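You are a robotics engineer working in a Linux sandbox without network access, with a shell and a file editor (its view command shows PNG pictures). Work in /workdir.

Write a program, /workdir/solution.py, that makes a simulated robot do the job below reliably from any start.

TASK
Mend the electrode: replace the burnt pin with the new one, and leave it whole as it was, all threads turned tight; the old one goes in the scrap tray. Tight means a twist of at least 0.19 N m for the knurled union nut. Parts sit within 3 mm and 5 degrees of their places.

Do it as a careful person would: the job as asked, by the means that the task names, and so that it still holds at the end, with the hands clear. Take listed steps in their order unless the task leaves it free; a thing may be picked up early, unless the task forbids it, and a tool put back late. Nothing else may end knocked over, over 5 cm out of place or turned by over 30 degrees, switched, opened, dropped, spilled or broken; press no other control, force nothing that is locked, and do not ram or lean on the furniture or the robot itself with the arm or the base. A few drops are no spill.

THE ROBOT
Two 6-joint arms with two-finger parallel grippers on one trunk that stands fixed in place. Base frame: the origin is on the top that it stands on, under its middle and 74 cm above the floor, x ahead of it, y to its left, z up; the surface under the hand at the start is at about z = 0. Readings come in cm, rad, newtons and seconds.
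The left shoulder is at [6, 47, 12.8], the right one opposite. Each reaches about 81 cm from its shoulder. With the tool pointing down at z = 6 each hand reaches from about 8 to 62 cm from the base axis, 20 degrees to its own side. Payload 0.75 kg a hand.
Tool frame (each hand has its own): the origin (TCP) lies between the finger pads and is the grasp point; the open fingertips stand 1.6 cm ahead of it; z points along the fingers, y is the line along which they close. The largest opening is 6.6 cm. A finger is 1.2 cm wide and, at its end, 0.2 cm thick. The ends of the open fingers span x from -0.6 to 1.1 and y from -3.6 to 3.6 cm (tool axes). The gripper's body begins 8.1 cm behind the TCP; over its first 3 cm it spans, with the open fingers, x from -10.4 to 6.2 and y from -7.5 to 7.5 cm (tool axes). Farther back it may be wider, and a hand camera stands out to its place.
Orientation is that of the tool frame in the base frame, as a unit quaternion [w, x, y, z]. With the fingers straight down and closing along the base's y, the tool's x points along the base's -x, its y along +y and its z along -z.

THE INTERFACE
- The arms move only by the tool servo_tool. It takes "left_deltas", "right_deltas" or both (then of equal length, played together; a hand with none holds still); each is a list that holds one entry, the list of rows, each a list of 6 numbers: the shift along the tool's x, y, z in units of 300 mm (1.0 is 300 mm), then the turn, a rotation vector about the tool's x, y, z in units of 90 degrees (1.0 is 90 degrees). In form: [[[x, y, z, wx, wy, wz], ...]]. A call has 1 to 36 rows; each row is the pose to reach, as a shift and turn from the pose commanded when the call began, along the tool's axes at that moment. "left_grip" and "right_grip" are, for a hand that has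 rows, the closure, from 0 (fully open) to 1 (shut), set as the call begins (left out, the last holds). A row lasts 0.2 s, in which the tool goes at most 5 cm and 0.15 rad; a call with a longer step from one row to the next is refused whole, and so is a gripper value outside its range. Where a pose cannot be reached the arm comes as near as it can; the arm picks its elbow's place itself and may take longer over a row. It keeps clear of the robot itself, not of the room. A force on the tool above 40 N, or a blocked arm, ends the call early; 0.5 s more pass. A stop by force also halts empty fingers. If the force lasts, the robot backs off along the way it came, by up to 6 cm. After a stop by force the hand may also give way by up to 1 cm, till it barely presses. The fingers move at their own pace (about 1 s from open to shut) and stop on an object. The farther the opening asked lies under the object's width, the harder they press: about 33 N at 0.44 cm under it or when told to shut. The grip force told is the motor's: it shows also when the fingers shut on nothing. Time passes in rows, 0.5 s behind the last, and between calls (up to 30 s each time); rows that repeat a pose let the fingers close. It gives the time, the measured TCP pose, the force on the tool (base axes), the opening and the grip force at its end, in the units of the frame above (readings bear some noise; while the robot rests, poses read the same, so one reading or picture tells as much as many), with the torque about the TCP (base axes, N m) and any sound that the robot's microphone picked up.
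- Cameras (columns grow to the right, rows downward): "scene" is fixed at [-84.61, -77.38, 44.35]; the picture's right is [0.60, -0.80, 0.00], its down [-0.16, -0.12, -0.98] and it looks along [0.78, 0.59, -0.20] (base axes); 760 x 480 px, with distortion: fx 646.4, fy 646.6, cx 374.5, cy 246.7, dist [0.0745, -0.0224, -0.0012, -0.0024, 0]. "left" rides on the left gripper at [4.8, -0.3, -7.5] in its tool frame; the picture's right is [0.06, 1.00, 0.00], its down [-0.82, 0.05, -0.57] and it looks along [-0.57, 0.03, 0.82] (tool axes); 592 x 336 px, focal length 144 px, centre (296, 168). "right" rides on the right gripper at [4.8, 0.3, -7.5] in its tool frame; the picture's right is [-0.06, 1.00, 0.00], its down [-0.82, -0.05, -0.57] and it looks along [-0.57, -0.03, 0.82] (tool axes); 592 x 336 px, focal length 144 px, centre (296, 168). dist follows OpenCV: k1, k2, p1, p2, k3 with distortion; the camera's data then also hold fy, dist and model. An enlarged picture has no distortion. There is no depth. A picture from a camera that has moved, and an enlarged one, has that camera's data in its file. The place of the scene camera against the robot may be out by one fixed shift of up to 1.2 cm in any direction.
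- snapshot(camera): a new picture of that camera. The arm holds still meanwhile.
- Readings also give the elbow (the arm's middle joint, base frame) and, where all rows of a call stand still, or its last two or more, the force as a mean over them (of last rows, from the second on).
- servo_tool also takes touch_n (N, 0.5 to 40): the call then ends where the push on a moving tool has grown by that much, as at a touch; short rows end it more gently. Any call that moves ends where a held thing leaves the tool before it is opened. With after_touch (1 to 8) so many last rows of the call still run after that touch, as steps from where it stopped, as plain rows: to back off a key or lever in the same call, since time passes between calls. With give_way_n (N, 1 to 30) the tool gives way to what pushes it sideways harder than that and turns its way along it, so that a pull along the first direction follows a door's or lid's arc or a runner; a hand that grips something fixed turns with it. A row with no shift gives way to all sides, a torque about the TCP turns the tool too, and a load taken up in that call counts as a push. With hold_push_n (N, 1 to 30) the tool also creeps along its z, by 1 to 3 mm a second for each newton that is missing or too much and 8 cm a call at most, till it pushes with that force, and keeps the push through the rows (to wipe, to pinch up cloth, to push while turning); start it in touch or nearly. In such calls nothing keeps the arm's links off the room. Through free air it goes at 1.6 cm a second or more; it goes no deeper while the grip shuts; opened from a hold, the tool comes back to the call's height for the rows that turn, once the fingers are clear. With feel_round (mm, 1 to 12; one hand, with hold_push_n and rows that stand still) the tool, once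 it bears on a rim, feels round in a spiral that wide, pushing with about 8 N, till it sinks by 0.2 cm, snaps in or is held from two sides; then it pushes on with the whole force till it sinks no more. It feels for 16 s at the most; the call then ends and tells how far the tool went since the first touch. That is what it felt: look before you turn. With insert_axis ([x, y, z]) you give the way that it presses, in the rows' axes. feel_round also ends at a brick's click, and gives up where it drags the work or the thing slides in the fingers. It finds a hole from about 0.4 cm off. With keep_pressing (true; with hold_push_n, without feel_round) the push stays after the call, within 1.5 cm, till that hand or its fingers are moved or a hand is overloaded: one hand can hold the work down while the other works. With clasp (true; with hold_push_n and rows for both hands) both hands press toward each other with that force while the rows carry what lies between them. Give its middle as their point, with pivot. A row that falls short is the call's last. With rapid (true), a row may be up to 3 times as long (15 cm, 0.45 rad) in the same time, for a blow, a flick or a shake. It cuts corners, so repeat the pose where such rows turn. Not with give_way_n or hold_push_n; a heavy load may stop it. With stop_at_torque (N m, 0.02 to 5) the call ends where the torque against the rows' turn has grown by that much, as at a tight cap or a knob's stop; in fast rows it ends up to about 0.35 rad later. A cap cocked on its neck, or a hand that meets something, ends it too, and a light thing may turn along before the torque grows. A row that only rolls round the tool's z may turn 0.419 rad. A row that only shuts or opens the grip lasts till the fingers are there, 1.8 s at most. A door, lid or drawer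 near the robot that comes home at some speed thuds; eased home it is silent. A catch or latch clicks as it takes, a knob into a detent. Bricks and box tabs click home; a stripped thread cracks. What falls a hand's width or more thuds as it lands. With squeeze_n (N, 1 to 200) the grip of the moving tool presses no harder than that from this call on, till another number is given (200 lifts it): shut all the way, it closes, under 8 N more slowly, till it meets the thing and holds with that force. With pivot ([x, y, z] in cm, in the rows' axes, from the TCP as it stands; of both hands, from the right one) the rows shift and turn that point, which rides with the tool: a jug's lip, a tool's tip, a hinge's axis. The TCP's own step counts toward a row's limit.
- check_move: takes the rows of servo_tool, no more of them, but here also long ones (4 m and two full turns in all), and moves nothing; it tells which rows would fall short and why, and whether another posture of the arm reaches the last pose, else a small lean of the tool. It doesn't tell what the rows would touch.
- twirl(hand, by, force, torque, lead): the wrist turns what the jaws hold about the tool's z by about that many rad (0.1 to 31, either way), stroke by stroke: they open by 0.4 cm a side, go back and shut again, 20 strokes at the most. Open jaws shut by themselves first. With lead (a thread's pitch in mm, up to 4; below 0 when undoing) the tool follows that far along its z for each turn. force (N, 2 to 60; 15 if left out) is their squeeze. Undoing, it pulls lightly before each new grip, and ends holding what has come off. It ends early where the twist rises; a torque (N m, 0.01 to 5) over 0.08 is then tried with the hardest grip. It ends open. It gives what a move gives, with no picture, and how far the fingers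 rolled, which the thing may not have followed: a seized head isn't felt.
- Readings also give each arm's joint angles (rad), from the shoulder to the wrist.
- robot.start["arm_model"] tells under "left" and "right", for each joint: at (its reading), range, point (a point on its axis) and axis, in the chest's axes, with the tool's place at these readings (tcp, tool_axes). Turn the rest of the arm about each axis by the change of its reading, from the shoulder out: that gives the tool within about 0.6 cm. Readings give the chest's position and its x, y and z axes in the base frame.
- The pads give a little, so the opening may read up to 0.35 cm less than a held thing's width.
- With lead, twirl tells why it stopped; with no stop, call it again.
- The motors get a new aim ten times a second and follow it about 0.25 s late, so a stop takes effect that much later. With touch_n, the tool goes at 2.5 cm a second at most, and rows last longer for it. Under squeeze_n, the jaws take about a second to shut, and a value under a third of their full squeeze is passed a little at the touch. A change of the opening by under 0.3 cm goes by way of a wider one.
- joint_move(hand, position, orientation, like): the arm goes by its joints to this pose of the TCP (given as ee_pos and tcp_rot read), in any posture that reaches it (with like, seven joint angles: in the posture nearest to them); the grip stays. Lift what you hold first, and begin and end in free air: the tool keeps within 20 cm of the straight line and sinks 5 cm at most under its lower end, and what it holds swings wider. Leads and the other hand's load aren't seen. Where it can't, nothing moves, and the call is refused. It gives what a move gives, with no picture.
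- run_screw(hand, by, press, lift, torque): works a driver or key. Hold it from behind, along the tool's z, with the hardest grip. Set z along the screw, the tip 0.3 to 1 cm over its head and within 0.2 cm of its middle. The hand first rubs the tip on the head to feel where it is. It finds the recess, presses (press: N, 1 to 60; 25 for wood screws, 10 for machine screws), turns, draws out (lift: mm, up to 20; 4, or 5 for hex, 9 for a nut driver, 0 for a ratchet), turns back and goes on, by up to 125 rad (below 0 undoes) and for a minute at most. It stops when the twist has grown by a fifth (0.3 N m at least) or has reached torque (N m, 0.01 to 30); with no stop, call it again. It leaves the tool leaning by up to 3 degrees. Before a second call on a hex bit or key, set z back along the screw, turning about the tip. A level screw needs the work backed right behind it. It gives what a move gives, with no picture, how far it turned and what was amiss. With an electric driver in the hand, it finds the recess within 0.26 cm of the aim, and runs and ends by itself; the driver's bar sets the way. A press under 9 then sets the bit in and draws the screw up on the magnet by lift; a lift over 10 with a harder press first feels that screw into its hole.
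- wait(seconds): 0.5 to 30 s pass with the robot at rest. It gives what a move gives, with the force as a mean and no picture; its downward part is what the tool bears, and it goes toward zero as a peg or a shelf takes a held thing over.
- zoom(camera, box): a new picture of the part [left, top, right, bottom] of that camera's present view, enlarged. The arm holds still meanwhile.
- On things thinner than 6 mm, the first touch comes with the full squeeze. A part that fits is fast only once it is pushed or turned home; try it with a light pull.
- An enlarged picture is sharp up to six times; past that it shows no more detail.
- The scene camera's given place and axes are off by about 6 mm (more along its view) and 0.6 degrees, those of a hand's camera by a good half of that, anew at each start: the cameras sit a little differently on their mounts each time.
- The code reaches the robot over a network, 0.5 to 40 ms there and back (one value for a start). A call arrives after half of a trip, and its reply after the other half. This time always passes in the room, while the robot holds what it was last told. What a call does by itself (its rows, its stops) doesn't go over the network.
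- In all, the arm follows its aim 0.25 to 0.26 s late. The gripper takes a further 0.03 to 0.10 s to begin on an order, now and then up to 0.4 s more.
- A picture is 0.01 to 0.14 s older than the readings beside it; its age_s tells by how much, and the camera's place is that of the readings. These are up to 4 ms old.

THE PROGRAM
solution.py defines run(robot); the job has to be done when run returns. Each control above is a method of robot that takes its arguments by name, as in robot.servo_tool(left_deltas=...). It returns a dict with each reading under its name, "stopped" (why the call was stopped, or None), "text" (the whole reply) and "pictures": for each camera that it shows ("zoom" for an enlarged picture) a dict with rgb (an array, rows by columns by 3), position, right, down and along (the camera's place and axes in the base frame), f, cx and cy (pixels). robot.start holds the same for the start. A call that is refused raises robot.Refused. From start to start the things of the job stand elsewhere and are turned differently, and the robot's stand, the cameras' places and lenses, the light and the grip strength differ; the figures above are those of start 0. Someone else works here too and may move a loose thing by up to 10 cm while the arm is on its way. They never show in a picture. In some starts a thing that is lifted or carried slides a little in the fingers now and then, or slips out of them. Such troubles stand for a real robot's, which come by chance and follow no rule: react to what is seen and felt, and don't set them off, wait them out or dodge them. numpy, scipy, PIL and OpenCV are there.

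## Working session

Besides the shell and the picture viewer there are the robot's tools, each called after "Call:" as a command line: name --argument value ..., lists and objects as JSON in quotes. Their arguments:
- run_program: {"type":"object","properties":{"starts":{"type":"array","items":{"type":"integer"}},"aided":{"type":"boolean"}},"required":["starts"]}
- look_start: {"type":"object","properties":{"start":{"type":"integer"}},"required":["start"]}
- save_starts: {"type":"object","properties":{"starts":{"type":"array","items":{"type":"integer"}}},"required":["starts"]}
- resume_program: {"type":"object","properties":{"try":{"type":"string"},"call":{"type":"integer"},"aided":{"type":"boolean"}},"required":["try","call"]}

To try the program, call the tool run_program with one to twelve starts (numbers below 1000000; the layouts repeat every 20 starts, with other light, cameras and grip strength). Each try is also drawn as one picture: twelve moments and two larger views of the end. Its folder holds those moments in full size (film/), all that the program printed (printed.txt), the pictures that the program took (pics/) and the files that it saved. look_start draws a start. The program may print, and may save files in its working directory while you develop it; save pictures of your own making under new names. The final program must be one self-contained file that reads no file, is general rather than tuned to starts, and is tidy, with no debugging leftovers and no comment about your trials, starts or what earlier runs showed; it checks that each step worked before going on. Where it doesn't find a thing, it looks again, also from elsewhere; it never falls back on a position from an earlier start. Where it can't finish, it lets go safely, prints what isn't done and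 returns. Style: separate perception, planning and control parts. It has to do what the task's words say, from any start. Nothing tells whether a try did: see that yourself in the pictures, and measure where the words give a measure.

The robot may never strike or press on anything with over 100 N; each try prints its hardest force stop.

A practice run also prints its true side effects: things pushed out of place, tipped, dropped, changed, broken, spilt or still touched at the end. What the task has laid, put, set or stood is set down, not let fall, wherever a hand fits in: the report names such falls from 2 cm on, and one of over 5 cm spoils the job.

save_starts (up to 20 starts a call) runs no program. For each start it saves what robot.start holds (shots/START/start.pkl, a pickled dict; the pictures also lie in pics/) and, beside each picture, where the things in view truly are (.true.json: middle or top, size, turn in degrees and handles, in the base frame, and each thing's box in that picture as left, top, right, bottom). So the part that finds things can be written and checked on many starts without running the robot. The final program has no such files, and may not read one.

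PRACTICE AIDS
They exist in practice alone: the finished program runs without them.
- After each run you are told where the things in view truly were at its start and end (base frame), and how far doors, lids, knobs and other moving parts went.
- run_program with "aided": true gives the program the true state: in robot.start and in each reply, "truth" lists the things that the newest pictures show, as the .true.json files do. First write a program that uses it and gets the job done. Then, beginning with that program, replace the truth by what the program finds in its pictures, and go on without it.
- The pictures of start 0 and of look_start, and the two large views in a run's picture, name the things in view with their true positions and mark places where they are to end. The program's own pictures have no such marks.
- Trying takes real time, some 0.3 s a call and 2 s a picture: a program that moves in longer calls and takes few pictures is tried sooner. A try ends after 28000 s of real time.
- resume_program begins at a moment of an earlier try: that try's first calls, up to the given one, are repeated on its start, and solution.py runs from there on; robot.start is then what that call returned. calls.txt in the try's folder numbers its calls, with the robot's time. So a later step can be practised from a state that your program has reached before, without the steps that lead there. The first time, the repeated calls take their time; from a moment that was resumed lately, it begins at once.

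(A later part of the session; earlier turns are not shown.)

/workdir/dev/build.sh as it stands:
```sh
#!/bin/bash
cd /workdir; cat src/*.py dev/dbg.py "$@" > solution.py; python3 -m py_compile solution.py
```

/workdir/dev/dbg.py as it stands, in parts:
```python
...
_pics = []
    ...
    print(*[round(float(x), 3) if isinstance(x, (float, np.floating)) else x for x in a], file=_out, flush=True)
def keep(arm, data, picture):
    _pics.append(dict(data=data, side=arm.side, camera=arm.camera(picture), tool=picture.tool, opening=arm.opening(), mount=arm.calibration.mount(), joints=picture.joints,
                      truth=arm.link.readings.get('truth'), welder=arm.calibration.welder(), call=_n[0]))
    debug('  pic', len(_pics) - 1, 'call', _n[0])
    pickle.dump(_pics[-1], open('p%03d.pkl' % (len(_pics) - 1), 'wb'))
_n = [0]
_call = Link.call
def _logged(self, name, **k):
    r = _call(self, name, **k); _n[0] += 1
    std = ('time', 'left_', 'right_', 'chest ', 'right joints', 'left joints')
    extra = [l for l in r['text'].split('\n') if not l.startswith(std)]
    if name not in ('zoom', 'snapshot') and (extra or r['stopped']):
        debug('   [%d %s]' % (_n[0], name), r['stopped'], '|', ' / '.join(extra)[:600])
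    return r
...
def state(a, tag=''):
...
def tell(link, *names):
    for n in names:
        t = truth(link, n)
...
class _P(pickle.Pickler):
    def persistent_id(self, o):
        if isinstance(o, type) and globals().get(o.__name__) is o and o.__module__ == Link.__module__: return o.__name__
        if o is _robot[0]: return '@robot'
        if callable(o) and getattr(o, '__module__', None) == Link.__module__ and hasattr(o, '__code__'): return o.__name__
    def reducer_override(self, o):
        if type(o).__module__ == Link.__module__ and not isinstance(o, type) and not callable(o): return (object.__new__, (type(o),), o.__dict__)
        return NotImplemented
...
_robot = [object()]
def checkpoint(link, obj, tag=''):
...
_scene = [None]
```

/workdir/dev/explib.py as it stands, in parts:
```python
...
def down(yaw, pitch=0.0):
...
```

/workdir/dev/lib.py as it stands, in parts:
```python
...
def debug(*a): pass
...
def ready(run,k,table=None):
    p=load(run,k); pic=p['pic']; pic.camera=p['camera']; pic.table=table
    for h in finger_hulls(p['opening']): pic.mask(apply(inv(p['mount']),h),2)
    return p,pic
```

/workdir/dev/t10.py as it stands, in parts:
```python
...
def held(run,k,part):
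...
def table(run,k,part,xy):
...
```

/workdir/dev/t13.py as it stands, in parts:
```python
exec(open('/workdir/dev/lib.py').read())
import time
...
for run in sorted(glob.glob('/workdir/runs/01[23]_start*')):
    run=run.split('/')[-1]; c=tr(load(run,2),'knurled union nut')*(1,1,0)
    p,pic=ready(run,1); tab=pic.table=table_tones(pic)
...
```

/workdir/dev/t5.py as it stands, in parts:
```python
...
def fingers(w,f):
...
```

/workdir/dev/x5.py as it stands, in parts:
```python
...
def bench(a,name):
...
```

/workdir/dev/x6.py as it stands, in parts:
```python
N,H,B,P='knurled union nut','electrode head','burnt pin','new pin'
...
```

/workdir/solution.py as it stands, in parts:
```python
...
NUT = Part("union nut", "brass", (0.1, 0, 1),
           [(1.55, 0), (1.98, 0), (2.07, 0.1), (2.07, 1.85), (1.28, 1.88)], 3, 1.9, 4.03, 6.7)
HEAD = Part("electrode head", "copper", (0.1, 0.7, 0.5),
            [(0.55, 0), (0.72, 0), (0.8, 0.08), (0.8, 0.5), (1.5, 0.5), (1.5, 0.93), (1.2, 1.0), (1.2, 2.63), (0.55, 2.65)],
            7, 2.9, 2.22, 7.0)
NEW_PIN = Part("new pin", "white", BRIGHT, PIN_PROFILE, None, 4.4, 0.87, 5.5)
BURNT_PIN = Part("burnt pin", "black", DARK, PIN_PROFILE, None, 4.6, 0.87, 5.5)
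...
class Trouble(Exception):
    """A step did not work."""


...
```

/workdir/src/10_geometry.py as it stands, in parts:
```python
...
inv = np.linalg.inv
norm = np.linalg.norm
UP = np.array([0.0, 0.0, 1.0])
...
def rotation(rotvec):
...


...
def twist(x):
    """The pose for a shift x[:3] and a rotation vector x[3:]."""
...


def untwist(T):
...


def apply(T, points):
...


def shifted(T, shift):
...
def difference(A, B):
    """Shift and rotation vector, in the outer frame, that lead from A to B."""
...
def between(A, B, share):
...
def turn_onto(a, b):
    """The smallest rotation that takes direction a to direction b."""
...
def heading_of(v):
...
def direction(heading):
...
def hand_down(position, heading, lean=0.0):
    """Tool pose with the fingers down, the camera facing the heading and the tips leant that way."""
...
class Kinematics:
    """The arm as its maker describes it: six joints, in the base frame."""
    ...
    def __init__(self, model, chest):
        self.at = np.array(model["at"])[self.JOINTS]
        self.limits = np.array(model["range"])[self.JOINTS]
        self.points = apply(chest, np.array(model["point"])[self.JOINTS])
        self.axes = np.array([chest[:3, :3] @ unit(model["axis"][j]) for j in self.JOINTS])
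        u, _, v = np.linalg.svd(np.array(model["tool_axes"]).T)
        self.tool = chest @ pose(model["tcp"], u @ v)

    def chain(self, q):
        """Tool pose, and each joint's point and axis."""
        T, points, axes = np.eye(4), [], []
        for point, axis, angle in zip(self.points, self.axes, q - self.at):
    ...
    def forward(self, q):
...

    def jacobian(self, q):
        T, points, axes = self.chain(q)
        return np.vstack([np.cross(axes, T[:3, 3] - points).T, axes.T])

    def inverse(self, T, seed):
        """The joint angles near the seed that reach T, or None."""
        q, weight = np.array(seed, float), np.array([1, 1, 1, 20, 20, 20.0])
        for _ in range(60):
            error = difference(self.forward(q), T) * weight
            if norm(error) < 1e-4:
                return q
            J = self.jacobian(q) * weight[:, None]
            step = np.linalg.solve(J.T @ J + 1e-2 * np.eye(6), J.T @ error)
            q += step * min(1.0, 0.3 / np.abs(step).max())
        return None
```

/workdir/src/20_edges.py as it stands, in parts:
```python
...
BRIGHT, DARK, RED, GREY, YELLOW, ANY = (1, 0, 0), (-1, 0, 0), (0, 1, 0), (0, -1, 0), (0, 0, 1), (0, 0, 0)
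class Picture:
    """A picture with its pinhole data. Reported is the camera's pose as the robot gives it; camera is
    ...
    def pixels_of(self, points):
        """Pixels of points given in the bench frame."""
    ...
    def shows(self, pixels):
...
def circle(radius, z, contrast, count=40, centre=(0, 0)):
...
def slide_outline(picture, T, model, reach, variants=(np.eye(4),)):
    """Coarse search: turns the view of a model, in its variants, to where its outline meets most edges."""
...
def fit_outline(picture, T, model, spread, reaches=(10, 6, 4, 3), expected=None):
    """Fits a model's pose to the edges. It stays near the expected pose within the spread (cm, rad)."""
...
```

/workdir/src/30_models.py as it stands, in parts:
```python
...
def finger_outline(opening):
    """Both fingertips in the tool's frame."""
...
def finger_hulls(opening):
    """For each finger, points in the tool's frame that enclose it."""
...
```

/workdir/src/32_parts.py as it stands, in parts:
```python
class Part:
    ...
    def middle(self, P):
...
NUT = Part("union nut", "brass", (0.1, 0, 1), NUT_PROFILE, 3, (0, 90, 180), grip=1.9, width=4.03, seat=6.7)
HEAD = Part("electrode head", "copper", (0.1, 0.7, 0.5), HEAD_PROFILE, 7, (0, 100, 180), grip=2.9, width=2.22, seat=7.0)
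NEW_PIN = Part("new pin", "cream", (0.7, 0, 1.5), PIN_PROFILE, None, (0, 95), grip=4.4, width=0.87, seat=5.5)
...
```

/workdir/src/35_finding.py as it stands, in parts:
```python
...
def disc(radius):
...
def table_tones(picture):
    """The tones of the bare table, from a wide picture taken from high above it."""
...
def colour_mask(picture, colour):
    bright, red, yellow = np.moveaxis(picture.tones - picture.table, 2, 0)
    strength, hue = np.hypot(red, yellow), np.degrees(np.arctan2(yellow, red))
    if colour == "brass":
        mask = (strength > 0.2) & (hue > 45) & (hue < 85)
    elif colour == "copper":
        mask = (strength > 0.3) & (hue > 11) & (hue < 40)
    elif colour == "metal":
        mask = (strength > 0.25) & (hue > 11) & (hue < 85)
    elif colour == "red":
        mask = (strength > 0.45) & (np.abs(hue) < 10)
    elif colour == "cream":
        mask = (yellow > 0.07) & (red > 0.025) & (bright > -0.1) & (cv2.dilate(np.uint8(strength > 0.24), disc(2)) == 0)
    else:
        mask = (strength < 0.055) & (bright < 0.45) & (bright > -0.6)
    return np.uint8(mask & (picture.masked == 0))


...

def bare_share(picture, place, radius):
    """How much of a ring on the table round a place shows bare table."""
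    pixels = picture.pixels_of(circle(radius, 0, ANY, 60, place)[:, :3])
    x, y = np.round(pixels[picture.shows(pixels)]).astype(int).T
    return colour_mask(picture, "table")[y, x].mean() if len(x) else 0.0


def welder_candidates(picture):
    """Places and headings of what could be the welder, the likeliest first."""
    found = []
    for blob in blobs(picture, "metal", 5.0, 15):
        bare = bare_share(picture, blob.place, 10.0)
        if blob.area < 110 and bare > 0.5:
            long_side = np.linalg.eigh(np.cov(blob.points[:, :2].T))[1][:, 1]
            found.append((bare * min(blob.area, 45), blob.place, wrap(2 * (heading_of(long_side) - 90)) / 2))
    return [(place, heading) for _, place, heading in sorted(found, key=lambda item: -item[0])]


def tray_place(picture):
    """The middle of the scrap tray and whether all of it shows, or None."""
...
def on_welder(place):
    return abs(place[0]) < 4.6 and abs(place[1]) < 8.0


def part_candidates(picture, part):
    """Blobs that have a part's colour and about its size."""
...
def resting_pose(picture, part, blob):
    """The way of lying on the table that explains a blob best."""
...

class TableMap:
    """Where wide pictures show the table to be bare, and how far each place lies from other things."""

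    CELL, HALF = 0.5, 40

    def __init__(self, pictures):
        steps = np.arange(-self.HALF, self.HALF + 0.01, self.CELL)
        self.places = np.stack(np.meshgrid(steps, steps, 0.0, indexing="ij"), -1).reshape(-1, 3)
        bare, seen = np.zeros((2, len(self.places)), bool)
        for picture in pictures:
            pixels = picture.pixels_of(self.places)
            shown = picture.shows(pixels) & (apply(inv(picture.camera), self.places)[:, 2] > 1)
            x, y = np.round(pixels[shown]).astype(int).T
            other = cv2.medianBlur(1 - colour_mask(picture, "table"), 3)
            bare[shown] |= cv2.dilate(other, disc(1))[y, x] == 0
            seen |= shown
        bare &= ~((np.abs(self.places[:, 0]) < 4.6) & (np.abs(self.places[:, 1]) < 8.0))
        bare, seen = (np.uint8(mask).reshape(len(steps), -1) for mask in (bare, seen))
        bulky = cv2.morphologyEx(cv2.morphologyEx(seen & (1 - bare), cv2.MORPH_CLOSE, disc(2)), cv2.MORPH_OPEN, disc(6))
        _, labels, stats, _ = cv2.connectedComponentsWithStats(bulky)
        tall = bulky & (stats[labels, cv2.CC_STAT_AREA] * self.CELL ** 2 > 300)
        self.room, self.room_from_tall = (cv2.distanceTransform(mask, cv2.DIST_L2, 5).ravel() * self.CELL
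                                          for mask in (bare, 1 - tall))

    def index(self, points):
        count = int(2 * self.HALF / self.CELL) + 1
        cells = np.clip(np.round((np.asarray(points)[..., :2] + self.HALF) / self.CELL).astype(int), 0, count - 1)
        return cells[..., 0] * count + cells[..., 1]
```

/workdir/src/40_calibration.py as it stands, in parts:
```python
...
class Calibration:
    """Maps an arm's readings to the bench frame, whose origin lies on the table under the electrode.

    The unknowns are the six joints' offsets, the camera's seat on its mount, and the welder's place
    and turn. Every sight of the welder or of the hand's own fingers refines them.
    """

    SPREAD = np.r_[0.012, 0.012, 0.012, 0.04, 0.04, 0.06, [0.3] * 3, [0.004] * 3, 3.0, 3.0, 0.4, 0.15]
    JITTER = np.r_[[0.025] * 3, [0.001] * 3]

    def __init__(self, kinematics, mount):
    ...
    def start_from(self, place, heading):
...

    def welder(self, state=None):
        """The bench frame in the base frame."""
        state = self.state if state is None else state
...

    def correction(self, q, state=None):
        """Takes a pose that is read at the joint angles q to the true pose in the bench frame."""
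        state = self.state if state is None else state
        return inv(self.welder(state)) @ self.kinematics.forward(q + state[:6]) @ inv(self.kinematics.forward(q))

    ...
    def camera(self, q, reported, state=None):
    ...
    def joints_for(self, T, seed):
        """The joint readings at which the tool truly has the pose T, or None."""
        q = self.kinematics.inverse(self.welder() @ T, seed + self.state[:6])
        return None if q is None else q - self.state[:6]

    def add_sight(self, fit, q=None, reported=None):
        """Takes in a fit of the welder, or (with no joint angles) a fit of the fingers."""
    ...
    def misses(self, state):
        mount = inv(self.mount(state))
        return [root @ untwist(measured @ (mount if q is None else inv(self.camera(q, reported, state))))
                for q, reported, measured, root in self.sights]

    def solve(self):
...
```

View /tmp/m1.png

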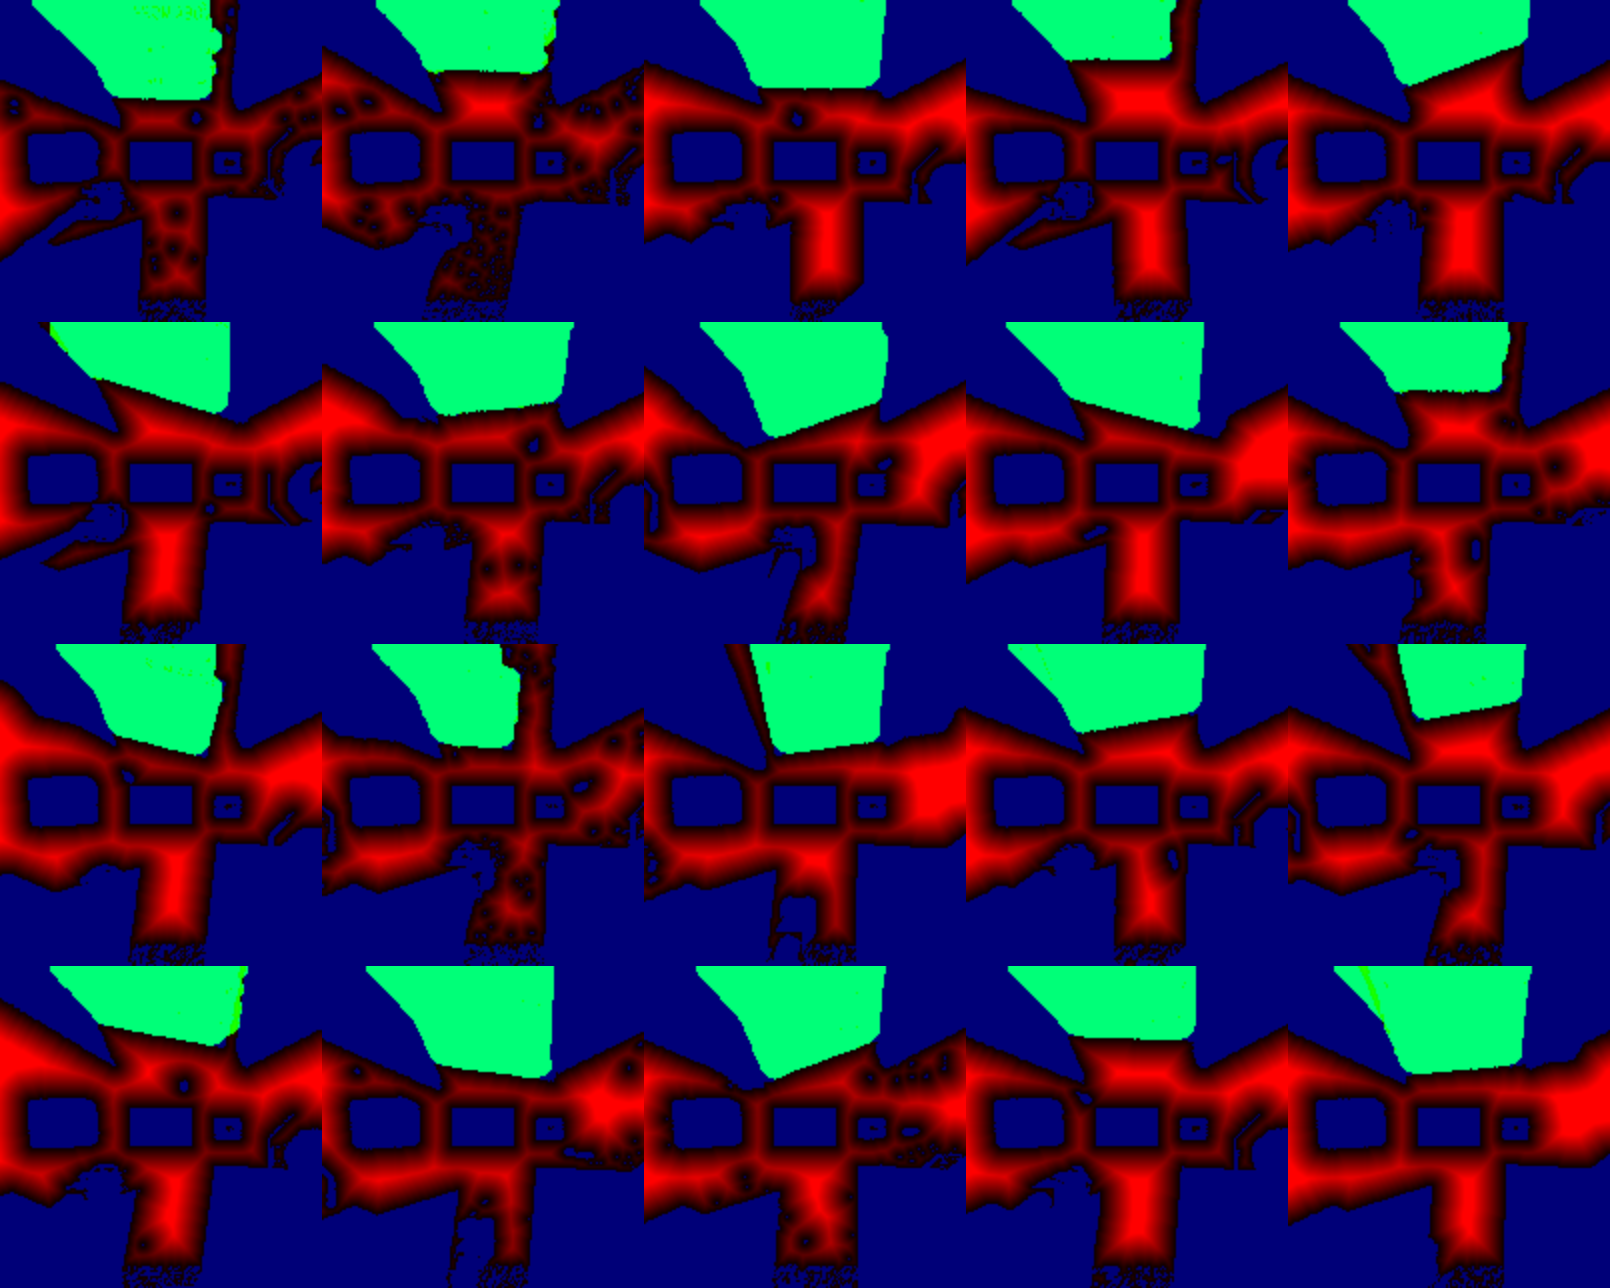

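```bash
cd /workdir; python3 - <<'E'
s=open('src/35_finding.py').read()
s=s.replace('''    bright, red, yellow = np.moveaxis(picture.tones - picture.table, 2, 0)
''','''    tones = cv2.GaussianBlur(picture.tones, (0, 0), 1.2) if colour == "table" else picture.tones
    bright, red, yellow = np.moveaxis(tones - picture.table, 2, 0)
''')
s=s.replace("(strength < 0.055) & (bright < 0.45) & (bright > -0.6)","(strength < 0.06) & (bright < 0.5) & (bright > -0.6)")
s=s.replace("found.append((bare * min(blob.area, 45)","found.append((bare ** 3 * min(blob.area, 35)")
a=s.index('class TableMap:')
s=s[:a]+'''def colour_share(picture, colour, points):
    """How many of those points that the picture shows have the colour."""
    pixels = picture.pixels_of(points)
    x, y = np.round(pixels[picture.shows(pixels)]).astype(int).T
    return colour_mask(picture, colour)[y, x].mean() if len(x) else 0.0


class TableMap:
    """How far each place on the table lies from any thing, and from tall things, by the latest pictures."""

    CELL, HALF = 0.5, 45

    def __init__(self):
        steps = np.arange(-self.HALF, self.HALF + 0.01, self.CELL)
        self.shape = (len(steps), len(steps))
        self.places = np.stack(np.meshgrid(steps, steps, 0.0, indexing="ij"), -1).reshape(-1, 3)
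        self.bare, self.taken = np.zeros((2, len(self.places)), np.uint8)
        self.room, self.room_from_tall = np.zeros((2, len(self.places)))

    def add(self, picture):
        pixels, seen = picture.pixels_of(self.places), apply(inv(picture.camera), self.places)
        shown = picture.shows(pixels) & (seen[:, 2] > 1) & (norm(seen, axis=1) < 2.2 * picture.camera[2, 3])
        x, y = np.round(pixels[shown]).astype(int).T
        self.bare[shown] = cv2.medianBlur(colour_mask(picture, "table"), 3)[y, x]
        self.taken[shown] = 1 - self.bare[shown]
        self.bare[on_welder(self.places.T)] = 0
        bulky = cv2.morphologyEx(self.taken.reshape(self.shape), cv2.MORPH_CLOSE, disc(2))
        bulky = cv2.morphologyEx(bulky, cv2.MORPH_OPEN, disc(6))
        _, labels, stats, _ = cv2.connectedComponentsWithStats(bulky)
        sizes = np.maximum(stats[:, cv2.CC_STAT_WIDTH], stats[:, cv2.CC_STAT_HEIGHT]) * self.CELL
        tall = bulky & (sizes[labels] > 22) & (labels != labels.ravel()[self.index((0, 0))])
        bare, inside, outside = (cv2.distanceTransform(mask.reshape(self.shape), cv2.DIST_L2, 5).ravel() * self.CELL
                                 for mask in (self.bare, tall, 1 - tall))
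        self.room, self.room_from_tall = bare, np.minimum(outside, 99) - inside

    def index(self, points):
        cells = np.round((np.asarray(points)[..., :2] + self.HALF) / self.CELL).astype(int)
        cells = np.clip(cells, 0, self.shape[0] - 1)
        return cells[..., 0] * self.shape[0] + cells[..., 1]
'''
a=s.index('def bare_share'); b=s.index('def welder_candidates')
cs=s[s.index('def colour_share'):s.index('class TableMap:')]
s=s.replace(cs,'')
s=s[:a]+cs+'''def bare_share(picture, place, radius):
    """How much of a ring round a place shows bare table."""
    return colour_share(picture, "table", circle(radius, 0, ANY, 60, place)[:, :3])


'''+s[s.index('def welder_candidates'):]
s=s.replace("return abs(place[0]) < 4.6 and abs(place[1]) < 8.0","return (np.abs(place[0]) < 4.6) & (np.abs(place[1]) < 8.0)")
open('src/35_finding.py','w').write(s)

s=open('src/40_calibration.py').read()
s=s.replace('''    """Maps an arm's readings to the bench frame, whose origin lies on the table under the electrode.
''','''    """Maps an arm's readings to the bench frame: the base frame, moved to the table under the electrode.
''')
a=s.index('    def welder(self'); b=s.index('    def correction')
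s=s[:a]+'''    def bench(self, state=None):
        """The bench frame in the base frame."""
        return pose((self.state if state is None else state)[12:15])

    def welder(self, state=None):
        """The welder's pose in the bench frame."""
        return pose(R=rotation(UP * (self.state if state is None else state)[15]))

'''+s[b:]
s=s.replace("return inv(self.welder(state)) @ self.kinematics","return inv(self.bench(state)) @ self.kinematics").replace("self.kinematics.inverse(self.welder() @ T","self.kinematics.inverse(self.bench() @ T")
s=s.replace('''        mount = inv(self.mount(state))
        return [root @ untwist(measured @ (mount if q is None else inv(self.camera(q, reported, state))))
''','''        tool, welder = inv(self.mount(state)), self.welder(state)
        return [root @ untwist(measured @ (tool if q is None else inv(self.camera(q, reported, state)) @ welder))
''')
open('src/40_calibration.py','w').write(s)

s=open('src/10_geometry.py').read()
s=s.replace('''        self.tool = chest @ pose(model["tcp"], u @ v)
''','''        self.tool = chest @ pose(model["tcp"], u @ v)
        self.shoulder, elbow, wrist = self.points[[1, 2, 4]]
        self.reach = norm(elbow - self.shoulder) + norm(wrist - elbow)
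        self.hand_length = norm(self.tool[:3, 3] - wrist)
''')
s=s.replace('''            if norm(error) < 1e-4:
                return q
''','''            if norm(error) < 1e-4:
                return np.r_[q[:5], (q[5] + np.pi) % (2 * np.pi) - np.pi]
''')
s=s.replace('''    def jacobian(self, q):''','''    def allows(self, q, margin=0.06):
        return q is not None and bool(np.all((q > self.limits[:, 0] + margin) & (q < self.limits[:, 1] - margin)))

    def jacobian(self, q):''')
open('src/10_geometry.py','w').write(s)
E
cat > src/50_planning.py <<'E'


# --------------------------------------------------------------------------------------------------
# Planning
# --------------------------------------------------------------------------------------------------

class Trouble(Exception):
    """A step did not work."""


class Dropped(Trouble):
    """The fingers have lost what they held."""


FINGER_LENGTH = 1.6                 # from the tool's origin to the fingertips
PAD_MIDDLE = np.array([0.2, 0, 0])  # where a part's axis is to pass, in the tool's frame
HAND_HULL = np.array([(x, side * y, -8.5) for side in (-1, 1) for x, y in ((-10.4, 3), (-3, 7.5), (3, 7.5), (6.2, 4))])
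CARRY_HEIGHT = 16.0                 # of the tool; whatever it holds then clears the electrode
SAFE_HEIGHT = 31.0                  # of the tool; it then clears all that stands on the table


def tool_over(place, heading, lean=0.0):
    """The tool pose that has the middle of its pads at a place."""
    return hand_down(place, heading, lean) @ pose(-PAD_MIDDLE)


def tool_holding(held, foot, heading, lean=0.0):
    """The tool pose that stands a part, held at that pose in the tool's frame, with its foot at a place."""
    level = hand_down((0, 0, 0), 0)[:3, :3]
    R = hand_down(foot, heading, lean)[:3, :3] @ level.T @ turn_onto(level @ held[:3, 2], UP) @ level
    return pose(foot - R @ held[:3, 3], R)


class Planner:
    """Chooses poses for one arm from its build and from the map of the table."""

    def __init__(self, calibration, table_map):
        self.calibration, self.kinematics, self.map = calibration, calibration.kinematics, table_map

    def shoulder(self):
        return apply(inv(self.calibration.bench()), self.kinematics.shoulder)

    def trunk(self):
        return inv(self.calibration.bench())[:3, 3]

    def azimuth(self, place):
        """The heading from the shoulder to a place: with it, the wrist is not rolled."""
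        return heading_of(np.asarray(place)[:2] - self.shoulder()[:2])

    def reaches(self, T):
        wrist = apply(T, (0, 0, -self.kinematics.hand_length)) - self.shoulder()
        return 14 < norm(wrist[:2]) and norm(wrist) < 0.975 * self.kinematics.reach

    def within_reach(self, T):
        """The pose, with the fingers leant outward as far as the arm needs to get there."""
        across = np.cross(direction(self.azimuth(T[:3, 3])), UP)
        for lean in range(0, 60, 3):
            leant = pose(T[:3, 3], rotation(across * np.radians(lean)) @ T[:3, :3])
            if self.reaches(leant):
                return leant
        raise Trouble("a place is out of the arm's reach")

    def hover(self, place, height, turn=0.0, back=0.0):
        """A pose over a place, or some way back from it so that the camera has it in full view."""
        heading = self.azimuth(place) + turn
        return self.within_reach(tool_over(np.r_[place[:2], height] - back * direction(heading), heading))

    def crowding(self, T, opening):
        """How near the hand comes to tall things and the trunk, and its fingertips to anything."""
        hull = apply(T, HAND_HULL)
        tips = apply(T, [(0.35, side * (opening / 2 + 0.3), FINGER_LENGTH) for side in (-1, 1)])
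        from_tall = self.map.room_from_tall[self.map.index(hull)].min()
        from_trunk = norm((hull - self.trunk())[:, :2], axis=1).min()
        from_things = self.map.room[self.map.index(tips)].min() if tips[:, 2].min() < 2.3 else 1.0
        return max(0, 1 - from_tall) + max(0, 5 - from_trunk) + 6 * max(0, 1 - from_things)

    def upright_grasps(self, place, opening):
        """Tool poses that take something upright at a place, the best first."""
        grasps = []
        for lean in (0, 10, 20, 30):
            for turn in range(-105, 106, 15) if lean == 0 else (0,):
                T = tool_over(place, self.azimuth(place) + turn, lean)
                if self.reaches(T):
                    grasps.append((self.crowding(T, opening) + abs(turn) / 60 + lean / 4, T))
        if not grasps:
            raise Trouble("a part is out of the arm's reach")
        return [T for _, T in sorted(grasps, key=lambda grasp: grasp[0])]

    def spot(self):
        """A roomy place near the welder to set a part down."""
        places = self.map.places
        from_shoulder, from_trunk = (norm((places - point)[:, :2], axis=1) for point in (self.shoulder(), self.trunk()))
        from_welder = norm(places, axis=1)
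        usable = (from_shoulder > 22) & (from_shoulder < 51) & (from_trunk > 14) & (from_welder < 24)
        usable &= (places[:, 0] > self.trunk()[0] + 4) & (self.map.room > 2.8) & (self.map.room_from_tall > 5)
        if not usable.any():
            return None
        merit = np.minimum(self.map.room, 5) + 0.3 * np.minimum(self.map.room_from_tall, 11) - 0.08 * from_welder
        return places[np.where(usable, merit, -np.inf).argmax()]

    def tray_pose(self, held, tray):
        """The tool pose that puts a pin's foot on the tray's floor, leaning so that it will lie down inside."""
        heading = self.azimuth(tray)
        for lean in range(42, 58, 3):
            for beyond in (1.5, 0.5):
                foot = tray + beyond * direction(heading) + UP * (0.4 + 0.8 * np.sin(np.radians(lean)))
                T = tool_holding(held, foot, heading, lean)
                if self.reaches(shifted(T, 4 * UP)):
                    return T
        raise Trouble("the scrap tray is out of the arm's reach")
E
cat > src/60_arm.py <<'E'


# --------------------------------------------------------------------------------------------------
# Control: one arm
# --------------------------------------------------------------------------------------------------

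class Link:
    """The robot, with its latest readings."""

    def __init__(self, robot):
        self.robot = robot
        self.readings = dict(robot.start)

    def call(self, name, **arguments):
        try:
            reply = getattr(self.robot, name)(**arguments)
        except self.robot.Refused as refusal:
            raise Trouble(f"the robot refused a call: {refusal}") from refusal
        self.readings.update(reply)
        return reply


class Arm:
    """Moves a soft, sticky arm to true poses in the bench frame.

    The joints trail their aim by friction and by a sag. A slight tremble of the aim overcomes the
    friction; the sag is learnt in free air, and the arm aims beyond its goal by as much.
    """

    FULL_OPENING = 6.6
    TREMBLE = np.array([0.009, 0.02, -0.012, 0.005, 0.007, 0.012])
    FADE = (1.0, 0.9, 0.8, 0.7, 0.55, 0.0)
    ROW_TURN = 0.1

    def __init__(self, link, side):
        self.link, self.side = link, side
        start = link.readings
        chest = pose(start["chest position"], np.array(start["chest axes"], float).T)
        self.kinematics = Kinematics(start["arm_model"][side], chest)
        mount = inv(self.reported()) @ Picture(start["pictures"][side]).reported
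        self.calibration = Calibration(self.kinematics, mount)
        self.sag = np.array([0.0, 0.012, 0.01, 0.0, 0.0, 0.0])
        self.aim = self.joints() - self.sag
        self.held_width = None

    def reading(self, name):
        return self.link.readings[f"{self.side}_{name}"]

    def reported(self):
        w, x, y, z = self.reading("tcp_rot")
        return pose(self.reading("ee_pos"), Rotation.from_quat([x, y, z, w]).as_matrix())

    def joints(self):
        return np.array(self.reading("joint angles"))[Kinematics.JOINTS]

    def opening(self):
        return self.reading("grip_width")

    def pose(self):
        """The tool's true pose."""
        return self.calibration.correction(self.joints()) @ self.reported()

    def aim_for(self, T):
        q = self.calibration.joints_for(T, self.joints())
        if not self.kinematics.allows(q):
            raise Trouble(f"the {self.side} arm does not reach {np.round(T[:3, 3])}")
        return q - self.sag

    def play(self, aims, **options):
        """Runs through a list of joint aims, one row each."""
        for first in range(0, len(aims), 36):
            part, origin = aims[first:first + 36], inv(self.kinematics.forward(self.aim))
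            rows = [untwist(origin @ self.kinematics.forward(q)) / np.repeat([30, np.pi / 2], 3) for q in part]
            reply = self.link.call("servo_tool", **{f"{self.side}_deltas": [np.array(rows).tolist()]}, **options)
            self.aim = self.joints() if reply["stopped"] else part[-1].copy()
            if self.held_width and self.opening() < 0.6 * self.held_width:
                self.held_width = None
                raise Dropped("a part slipped out of the fingers")
            if reply["stopped"]:
                raise Trouble(f"the {self.side} arm was stopped: {reply['stopped']}")

    def line(self, goal, step):
        """Joint aims along a straight line from the present aim to the goal; the wrist rolls evenly."""
        way = difference(self.kinematics.forward(self.aim), self.kinematics.forward(goal))
        turn = max(np.abs(goal - self.aim).max(), norm(way[3:]))
        count = int(np.ceil(max(norm(way[:3]) / step, turn / self.ROW_TURN, 1)))
        A, B = (self.kinematics.forward(np.r_[end[:5], 0.0]) for end in (self.aim, goal))
        aims, q = [], np.r_[self.aim[:5], 0.0]
        for share in np.arange(1, count + 1) / count:
            q = self.kinematics.inverse(between(A, B, share), q)
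            if q is None:
                raise Trouble(f"the {self.side} arm has no straight way")
            aims.append(q + np.r_[np.zeros(5), self.aim[5] + share * (goal[5] - self.aim[5])])
        return aims

    def travel(self, T, step=2.0):
        """Goes straight to a pose through free air, to within a centimetre."""
        aims = self.line(self.aim_for(T), step)
        self.play(aims + aims[-1:])

    def roll(self, degrees):
        """Turns the empty hand about its fingers' direction, counterclockwise as seen from behind."""
        count = int(np.ceil(abs(degrees) / 21))
        self.play([self.aim - np.r_[np.zeros(5), np.radians(degrees) * (k + 1) / count] for k in range(count)])

    def tremble(self, aims):
        shares = [1.0] * len(aims) + list(self.FADE)
        aims = aims + aims[-1:] * len(self.FADE)
        self.play([aim + self.TREMBLE * share * (-1) ** k for k, (aim, share) in enumerate(zip(aims, shares))])

    def glide(self, T, step=0.25):
        """Goes slowly and straight to a pose, yielding to what it touches. Returns how far off it stays."""
        self.tremble(self.line(self.aim_for(T), step))
        debug("glide", T[:3, 3], "miss", self.pose()[:3, 3] - T[:3, 3], np.degrees(difference(T, self.pose())[3:]))
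        return self.pose()[:3, 3] - T[:3, 3]

    def glide_round(self, T, degrees, rise=0.0):
        """Glides from a pose round the electrode's axis. Returns the pose that it aimed at last."""
        count = int(np.ceil(abs(np.radians(degrees)) / 0.105))
        poses = [twist(np.r_[rise * UP, np.radians(degrees) * UP] * (k + 1) / count) @ T for k in range(count)]
        self.tremble([self.aim_for(T)] + [self.aim_for(goal) for goal in poses])
        return poses[-1]

    def learn_sag(self, T, gain):
        self.sag += gain * np.linalg.solve(self.kinematics.jacobian(self.joints()), difference(T, self.pose()))

    def settle(self, T, tolerance=0.1, step=0.5, tries=6):
        """Brings the tool to a pose in free air, to within the tolerance (cm) if it can."""
        for _ in range(tries):
            miss = self.glide(T, step)
            if norm(miss) > 1.5:
                raise Trouble("something is in the hand's way")
            self.learn_sag(T, 0.9 if norm(miss) > 0.25 else 0.5)
            if norm(miss * (1, 1, 0.5)) < tolerance:
                break
        debug("  sag", self.sag * 1e3)

    def open(self, opening=FULL_OPENING):
        self.held_width = None
        self.play([self.aim] * 6, **{f"{self.side}_grip": float(np.clip(1 - opening / self.FULL_OPENING, 0, 1))})

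    def shut(self, width):
        """Shuts the fingers, and tells whether they hold something of about that width."""
        self.open(0.0)
        if abs(self.opening() - width) < 0.15 + 0.05 * width:
            self.held_width = width
        debug("shut", self.opening())
        return self.held_width is not None
E
cat > src/70_eye.py <<'E'


# --------------------------------------------------------------------------------------------------
# Perception: looking through the hand's camera
# --------------------------------------------------------------------------------------------------

class Eye:
    """Takes pictures from where the arm stands, and keeps the calibration and the map up to date."""

    def __init__(self, arm):
        self.arm, self.link, self.calibration = arm, arm.link, arm.calibration
        self.lens = self.link.readings["pictures"][arm.side]
        self.table = None
        self.map = TableMap()

    def picture(self, target=None, width=None):
        """A wide picture, or an enlarged one that shows so many centimetres round a point."""
        arm, lens = self.arm, self.lens
        if target is None:
            data = self.link.call("snapshot", camera=arm.side)["pictures"][arm.side]
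        else:
            x, y, depth = apply(inv(arm.pose() @ self.calibration.mount()), target)
            size, scale = np.array(lens["rgb"].shape[1::-1]), lens["f"] / max(depth, 1.0)
            part = size * np.clip(width * scale / size[1], 1 / 6, 1)
            corner = np.clip(np.array([x, y]) * scale + (lens["cx"], lens["cy"]) - part / 2, 0, size - part)
            box = np.round(np.r_[corner, corner + part]).astype(int).tolist()
            data = self.link.call("zoom", camera=arm.side, box=box)["pictures"]["zoom"]
        picture = Picture(data)
        self.calibration.mounts.append(inv(arm.reported()) @ picture.reported)
        picture.camera = self.calibration.camera(arm.joints(), picture.reported)
        for hull in finger_hulls(arm.opening()):
            picture.mask(apply(inv(self.calibration.mount()), hull), 3)
        if self.table is None and target is None:
            self.table = table_tones(picture)
        picture.table = self.table
        keep(arm, data, picture)
        return picture

    def overview(self):
        picture = self.picture()
        self.map.add(picture)
        return picture

    def sight_fingers(self):
        """Refines the camera's seat by the open fingertips."""
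        picture = self.picture(apply(self.arm.pose(), (0, 0, 1.2)), 6.4)
        picture.masked[:] = 0
        outline = finger_outline(self.arm.opening())
        expected = inv(self.calibration.mount())
        T = slide_outline(picture, expected, lambda eye: outline, 44, [pose(UP * z) for z in (-0.5, 0, 0.5)])
        T = pose(apply(T, UP) - expected[:3, 2], expected[:3, :3])
        fit = fit_outline(picture, T, lambda eye: outline, [0.5] * 3 + [0.004] * 3, expected=expected)
        debug("fingers", fit.share, untwist(inv(expected) @ fit.T))
        if fit.share > 0.8:
            fit.information[3:], fit.information[:, 3:] = 0, 0
            self.calibration.add_sight(fit)
        return fit.share > 0.8

    def sight_welder(self, model, search=False):
        """Refines the calibration by the welder's edges. A search allows for its place to be only guessed."""
        picture = self.picture((0, 0, 3), 22 if search else 16)
        T = expected = inv(picture.camera) @ self.calibration.welder()
        if search:
            variants = [twist((0, 0, z, 0, 0, turn)) for z in (-1, 0, 1) for turn in np.linspace(-0.35, 0.35, 15)]
            T = slide_outline(picture, T, model, 60, variants)
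        else:
            T = slide_outline(picture, T, model, 20)
        fit = fit_outline(picture, T, model, [2.0] * 3 + [0.1] * 3)
        debug("welder", fit.share, fit.count, untwist(inv(expected) @ fit.T) * [1, 1, 1, 57.3, 57.3, 57.3])
        if fit.share > 0.7 and fit.count > 80:
            self.calibration.add_sight(fit, self.arm.joints(), picture.reported)
        return fit.share > 0.7 and fit.count > 80

    def sight_part(self, part, near, within):
        """The part as it rests on the table within some distance of a place, or None."""
        picture = self.picture(np.r_[near[:2], part.height / 2], 2 * within + 7)
        found = [resting_pose(picture, part, blob) for blob in part_candidates(picture, part)
                 if norm((blob.place - near)[:2]) < within + 1]
        best = max(found, key=lambda sighting: sighting.merit, default=None)
        debug("sight", part.name, best and (best.pose[:3, 3], best.tilt, round(best.merit, 2)))
        return best if best and best.merit > 0.55 else None

    def sight_held(self, part, expected, spread):
        """Fits a part between the fingers. Returns its pose in the tool's frame and the share of edges found."""
        picture = self.picture(apply(self.arm.pose() @ expected, UP * part.height * 0.6), 5.8)
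        mount = self.calibration.mount()
        start = inv(mount) @ expected
        fit = fit_outline(picture, slide_outline(picture, start, part.outline, 24), part.outline, spread, expected=start)
        debug("held", part.name, (mount @ fit.T)[:3, 3], np.degrees((mount @ fit.T)[:2, 2]), fit.share)
        return mount @ fit.T, fit.share
E
cat > src/80_job.py <<'E'


# --------------------------------------------------------------------------------------------------
# Control: the job
# --------------------------------------------------------------------------------------------------

AXIS = np.zeros(3)
HOLDER_TOP = 7.5
PITCH = 0.15


class Job:
    def __init__(self, robot):
        self.link = Link(robot)
        self.arm, self.idle_arm = Arm(self.link, "right"), Arm(self.link, "left")
        self.eye = Eye(self.arm)
        self.plan = Planner(self.arm.calibration, self.eye.map)
        self.places = {}
        self.part = self.held = None

    # Getting about

    def go(self, T):
        """Goes to a pose by way of a height that clears the electrode."""
        now = self.arm.pose()
        if norm((T - now)[:2, 3]) > 2.5:
            if now[2, 3] < CARRY_HEIGHT - 1.5:
                self.arm.travel(self.plan.within_reach(pose(np.r_[now[:2, 3], CARRY_HEIGHT], now[:3, :3])))
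            if T[2, 3] < CARRY_HEIGHT - 1.5:
                self.arm.travel(self.plan.within_reach(pose(np.r_[T[:2, 3], CARRY_HEIGHT], T[:3, :3])))
        self.arm.travel(T)

    def heading(self):
        return self.plan.azimuth(AXIS)

    # Finding the welder

    def park_idle_arm(self):
        shoulder = self.idle_arm.kinematics.shoulder
        self.idle_arm.travel(hand_down((shoulder[0] + 20, shoulder[1] - 4, SAFE_HEIGHT + 1), -10))

    def find_welder(self):
        calibration = self.arm.calibration
        for x, y, heading in ((17, -10, 0), (26, -12, 0), (14, -22, 60), (14, -4, -30)):
            calibration.start_from(AXIS, 0)
            self.arm.travel(self.plan.within_reach(hand_down((x, y, SAFE_HEIGHT), heading)))
            if not calibration.sights:
                self.eye.sight_fingers()
            for place, _ in welder_candidates(self.eye.picture())[:2]:
                calibration.start_from(AXIS, 0)
                self.arm.travel(self.plan.hover(place, SAFE_HEIGHT, back=4))
                for closer, turn in welder_candidates(self.eye.picture()):
                    if norm((closer - place)[:2]) < 9:
                        calibration.start_from(closer, turn)
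                        if self.eye.sight_welder(assembled_outline, search=True):
                            return
                        break
        raise Trouble("the welder was not found")

    def calibrate(self):
        """Looks at the welder from several sides, and at the table round it."""
        sights = 0
        for height, turn, back in ((23, 0, 2), (21, -75, -1), (15, -60, 0), (17, 50, 0), (15, 0, -1), (14, -15, 0)):
            self.arm.travel(self.plan.hover(AXIS, height, turn, back))
            sights += self.eye.sight_welder(assembled_outline)
            if all(sight[0] is not None for sight in self.arm.calibration.sights):
                self.eye.sight_fingers()
            if height > 16:
                self.eye.overview()
        if sights < 3:
            raise Trouble("the welder does not look as it should")

    # Handling one part

    def grasp(self, part, P):
        """Shuts the fingers on a part that has the pose P."""
        if not self.arm.shut(part.width):
            self.arm.open()
            raise Trouble(f"the fingers did not get the {part.name}")
        self.part, self.held = part, inv(self.arm.pose()) @ P
        self.held[:3, 3] -= (0, part.middle(self.held)[1], 0)

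    def release(self, opening=Arm.FULL_OPENING):
        self.arm.open(opening)
        self.part = None

    def draw_out(self, steps):
        """Lifts straight up, a little at a time, so that nothing jams."""
        start = self.arm.pose()
        for rise in steps:
            goal = shifted(start, rise * UP)
            for _ in range(3):
                miss = self.arm.glide(goal)
                if miss[2] < -0.7:
                    raise Trouble(f"the {self.part.name} does not come free")
                self.arm.learn_sag(goal, 0.5)
                if norm(miss[:2]) < 0.08 + 0.04 * rise:
                    break

    def take_off(self, part):
        T = tool_over(UP * (part.seat + part.grip), self.heading())
        self.go(shifted(T, 4.5 * UP))
        self.arm.open(part.width + 2.6)
        self.arm.settle(shifted(T, 2 * UP), 0.2)
        self.arm.settle(T)
        self.grasp(part, pose(UP * part.seat))
        self.draw_out((0.8, 1.6, 2.5, 3.4, 5.0) if part is HEAD else (1.0, 2.4, 4.0))

    def free_spot(self):
        for turn, back in ((0, 6), (-70, 0), (70, 0)):
            self.go(self.plan.hover(AXIS - 6 * direction(self.heading()), 24, turn, back - 6))
            self.eye.overview()
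            spot = self.plan.spot()
            debug("spot", spot)
            if spot is not None:
                return spot
        raise Trouble("there is no room on the table")

    def lower_onto(self, T):
        """Glides down to a pose, and on till the held part bears on something."""
        for depth in (0.35, 0.8, 1.3):
            if self.arm.glide(shifted(T, -depth * UP))[2] > 0.2:
                return
        raise Trouble(f"the {self.part.name} found nothing to stand on")

    def set_down(self, spot):
        part = self.part
        T = tool_holding(self.held, spot, self.plan.azimuth(spot))
        self.go(shifted(T, 2.5 * UP))
        self.arm.settle(shifted(T, 1.0 * UP), 0.25)
        self.lower_onto(T)
        self.arm.glide(T)
        self.release()
        self.places[part] = spot
        self.arm.glide(shifted(T, (part.height - part.grip + 2.4) * UP), 0.5)

    # Finding and fetching loose parts

    def search(self, part):
        """Looks for a part on the table: first where it was, then from place after place."""
        heading = self.heading()
        round_welder = [(along * direction(heading) + across * direction(heading + 90), turn)
                        for along, across, turn in ((-6, 0, 0), (-16, 0, 0), (-8, 3, 70), (-8, 0, -70), (6, 0, 0))]
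        views = [(self.places[part], 0)] if part in self.places else []
        for place, turn in views + round_welder:
            self.go(self.plan.hover(place, 24, turn))
            candidates = part_candidates(self.eye.overview(), part)
            for blob in sorted(candidates, key=lambda blob: -blob.area)[:3]:
                if not on_welder(blob.place) and self.eye.map.room_from_tall[self.eye.map.index(blob.place)] > 0:
                    self.go(self.plan.hover(blob.place, CARRY_HEIGHT + 1, back=1))
                    sighting = self.eye.sight_part(part, blob.place, 2.5)
                    if sighting:
                        self.places[part] = part.middle(sighting.pose)
                        return sighting
        raise Trouble(f"the {part.name} was not found")

    def fetch(self, part):
        """Picks up a part that stands on the table, looking again at each stage of the way down."""
        sighting = self.search(part)
        opening = min(part.width + 3.0, Arm.FULL_OPENING)
        T = self.plan.upright_grasps(sighting.pose[:3, 3] + UP * part.grip, opening)[0]
        above = part.height - part.grip + FINGER_LENGTH + 1.2
        self.go(self.plan.within_reach(shifted(T, (above + 2) * UP)))
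        for rise, tolerance in ((above, 0.25), (0.0, 0.12)):
            self.arm.settle(shifted(T, rise * UP), tolerance)
            again = self.eye.sight_part(part, sighting.pose[:3, 3], 1.0)
            if again is None or again.tilt != 0:
                raise Trouble(f"the {part.name} is no longer where it was")
            T = shifted(T, (again.pose - sighting.pose)[:3, 3] * (1, 1, 0))
            sighting = again
        if norm((T - self.arm.pose())[:2, 3]) > 0.2:
            self.arm.settle(T)
        self.grasp(part, pose(sighting.pose[:3, 3] * (1, 1, 0)))
        self.eye.sight_held(part, self.held, (0.4, 0.1, 0.4, 0.03, 0.15, 0.01))
        self.arm.glide(shifted(T, 1.5 * UP), 0.5)

    # The steps

    def nut_grip(self, level, turn):
        return tool_over(UP * (level + NUT.grip), self.heading() + turn)

    def unscrew_nut(self):
        level = NUT.seat
        self.go(shifted(self.nut_grip(level, -145), 6 * UP))
        self.arm.settle(shifted(self.nut_grip(level, -145), 2.5 * UP), 0.25)
        for _ in range(16):
            self.arm.settle(self.nut_grip(level, -145), 0.15)
            self.grasp(NUT, pose(UP * level))
            height = self.arm.pose()[2, 3]
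            start = self.nut_grip(height - NUT.grip, -145)
            end = self.arm.glide_round(start, 180, 0.5)
            state(self.arm, "turned")
            if self.arm.pose()[2, 3] > height + 0.3:
                self.draw_out((1.2, 2.6, 5.0))
                return
            self.arm.glide(shifted(end, (PITCH / 2 - 0.5) * UP))
            self.release()
            self.arm.roll(-180)
            level = min(level + PITCH / 2, NUT.seat + 0.7)
        raise Trouble("the union nut does not come off")

    def find_tray(self):
        for height, turn, ahead in ((22, 0, 2), (24, -70, 4), (24, 70, 4), (26, 0, -12)):
            self.go(self.plan.hover(AXIS + ahead * direction(self.heading()), height, turn))
            found = tray_place(self.eye.overview())
            if found and found[1]:
                return found[0]
        raise Trouble("the scrap tray was not found")

    def scrap(self, tray):
        for _ in range(3):
            T = self.plan.tray_pose(self.held, tray)
            back = -direction(self.plan.azimuth(tray))
            self.go(self.plan.within_reach(shifted(T, 12 * UP + 6 * back)))
            found = tray_place(self.eye.picture())
            debug("tray", tray, found)
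            if found and norm(found[0] - tray) < 1.5:
                break
            tray = found[0] if found else self.find_tray()
        self.arm.travel(shifted(T, 4 * UP))
        self.arm.settle(shifted(T, 1.2 * UP), 0.3)
        self.arm.glide(shifted(T, -0.1 * UP))
        self.release(3.0)
        self.arm.travel(shifted(T, 5 * UP))
        self.arm.travel(self.plan.within_reach(shifted(T, 12 * UP + 6 * back)))
        self.arm.open()
        self.eye.picture(tray, 16)

    def insert(self, stages):
        """Puts the held part onto the electrode's axis. Stages are the heights of its foot on the way down."""
        part = self.part

        def at(height):
            return tool_holding(self.held, UP * height, self.heading())

        self.go(at(stages[0] + 1.5))
        self.eye.sight_held(part, self.held, (0.4, 0.1, 0.4, 0.03, 0.15, 0.01))
        self.arm.settle(at(stages[0]), 0.08)
        self.eye.sight_held(part, self.held, (0.4, 0.1, 0.4, 0.03, 0.15, 0.01))
        for height in stages[1:]:
            self.arm.glide(at(height), 0.15)
            debug("  foot", (self.arm.pose() @ self.held)[:3, 3])
            self.eye.sight_held(part, self.held, (0.4, 0.1, 0.4, 0.03, 0.15, 0.01))
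            tell(self.link, 'new pin', 'electrode head', 'knurled union nut')
E
python3 - <<'E'
s=open('/workdir/dev/dbg.py').read()
a=s.index('def keep('); b=s.index("_n = [0]")
s=s[:a]+'''def keep(arm, data, picture):
    _pics.append(dict(data=data, side=arm.side, camera=picture.camera, tool=arm.pose(), opening=arm.opening(), mount=arm.calibration.mount(), joints=arm.joints(), table=picture.table,
                      truth=arm.link.readings.get('truth'), bench=arm.calibration.bench(), call=_n[0]))
    debug('  pic', len(_pics) - 1, 'call', _n[0])
    pickle.dump(_pics[-1], open('p%03d.pkl' % (len(_pics) - 1), 'wb')); _pics[-1] = None
'''+s[b:]
s=s.replace("        if o is _robot[0]: return '@robot'\n","        if o is _robot[0]: return '@robot'\n        for n in ('NUT','HEAD','NEW_PIN','BURNT_PIN'):\n            if o is globals()[n]: return n\n")
open('/workdir/dev/dbg.py','w').write(s)
s=open('/workdir/dev/lib.py').read()
s=s.replace("pic.table=table","pic.table=p.get('table') if table is None else table")
open('/workdir/dev/lib.py','w').write(s)
E
cat > dev/x7.py <<'E'
def run(robot):
    j=Job(robot); a=j.arm; j.link.scene=_scene[0]=robot.start['pictures']['scene']
    j.park_idle_arm(); j.find_welder(); j.calibrate(); debug(np.degrees(a.calibration.state[:6]),a.calibration.state[6:9],a.calibration.state[12:])
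    s=j.free_spot(); j.unscrew_nut(); j.set_down(s)
    s=j.free_spot(); j.take_off(HEAD); j.set_down(s)
    t=j.find_tray(); j.take_off(BURNT_PIN); j.scrap(t)
    checkpoint(j.link,j)
    j.fetch(NEW_PIN); j.insert((7.9,6.8,5.2)); T=a.pose(); j.release(3.5); a.glide(shifted(T,3.5*UP),.5); j.eye.picture(UP*9,7); a.open()
    checkpoint(j.link,j)
    j.fetch(HEAD); j.insert((11.6,9.8,7.9,6.7)); T=a.pose(); j.release(); a.glide(shifted(T,3.5*UP),.5); j.eye.picture(UP*9,7)
    checkpoint(j.link,j)
    j.fetch(NUT); j.insert((11.6,10,8.2,7.0))
    checkpoint(j.link,j)
E
dev/build.sh dev/x7.py
```

```text
(no output)
```

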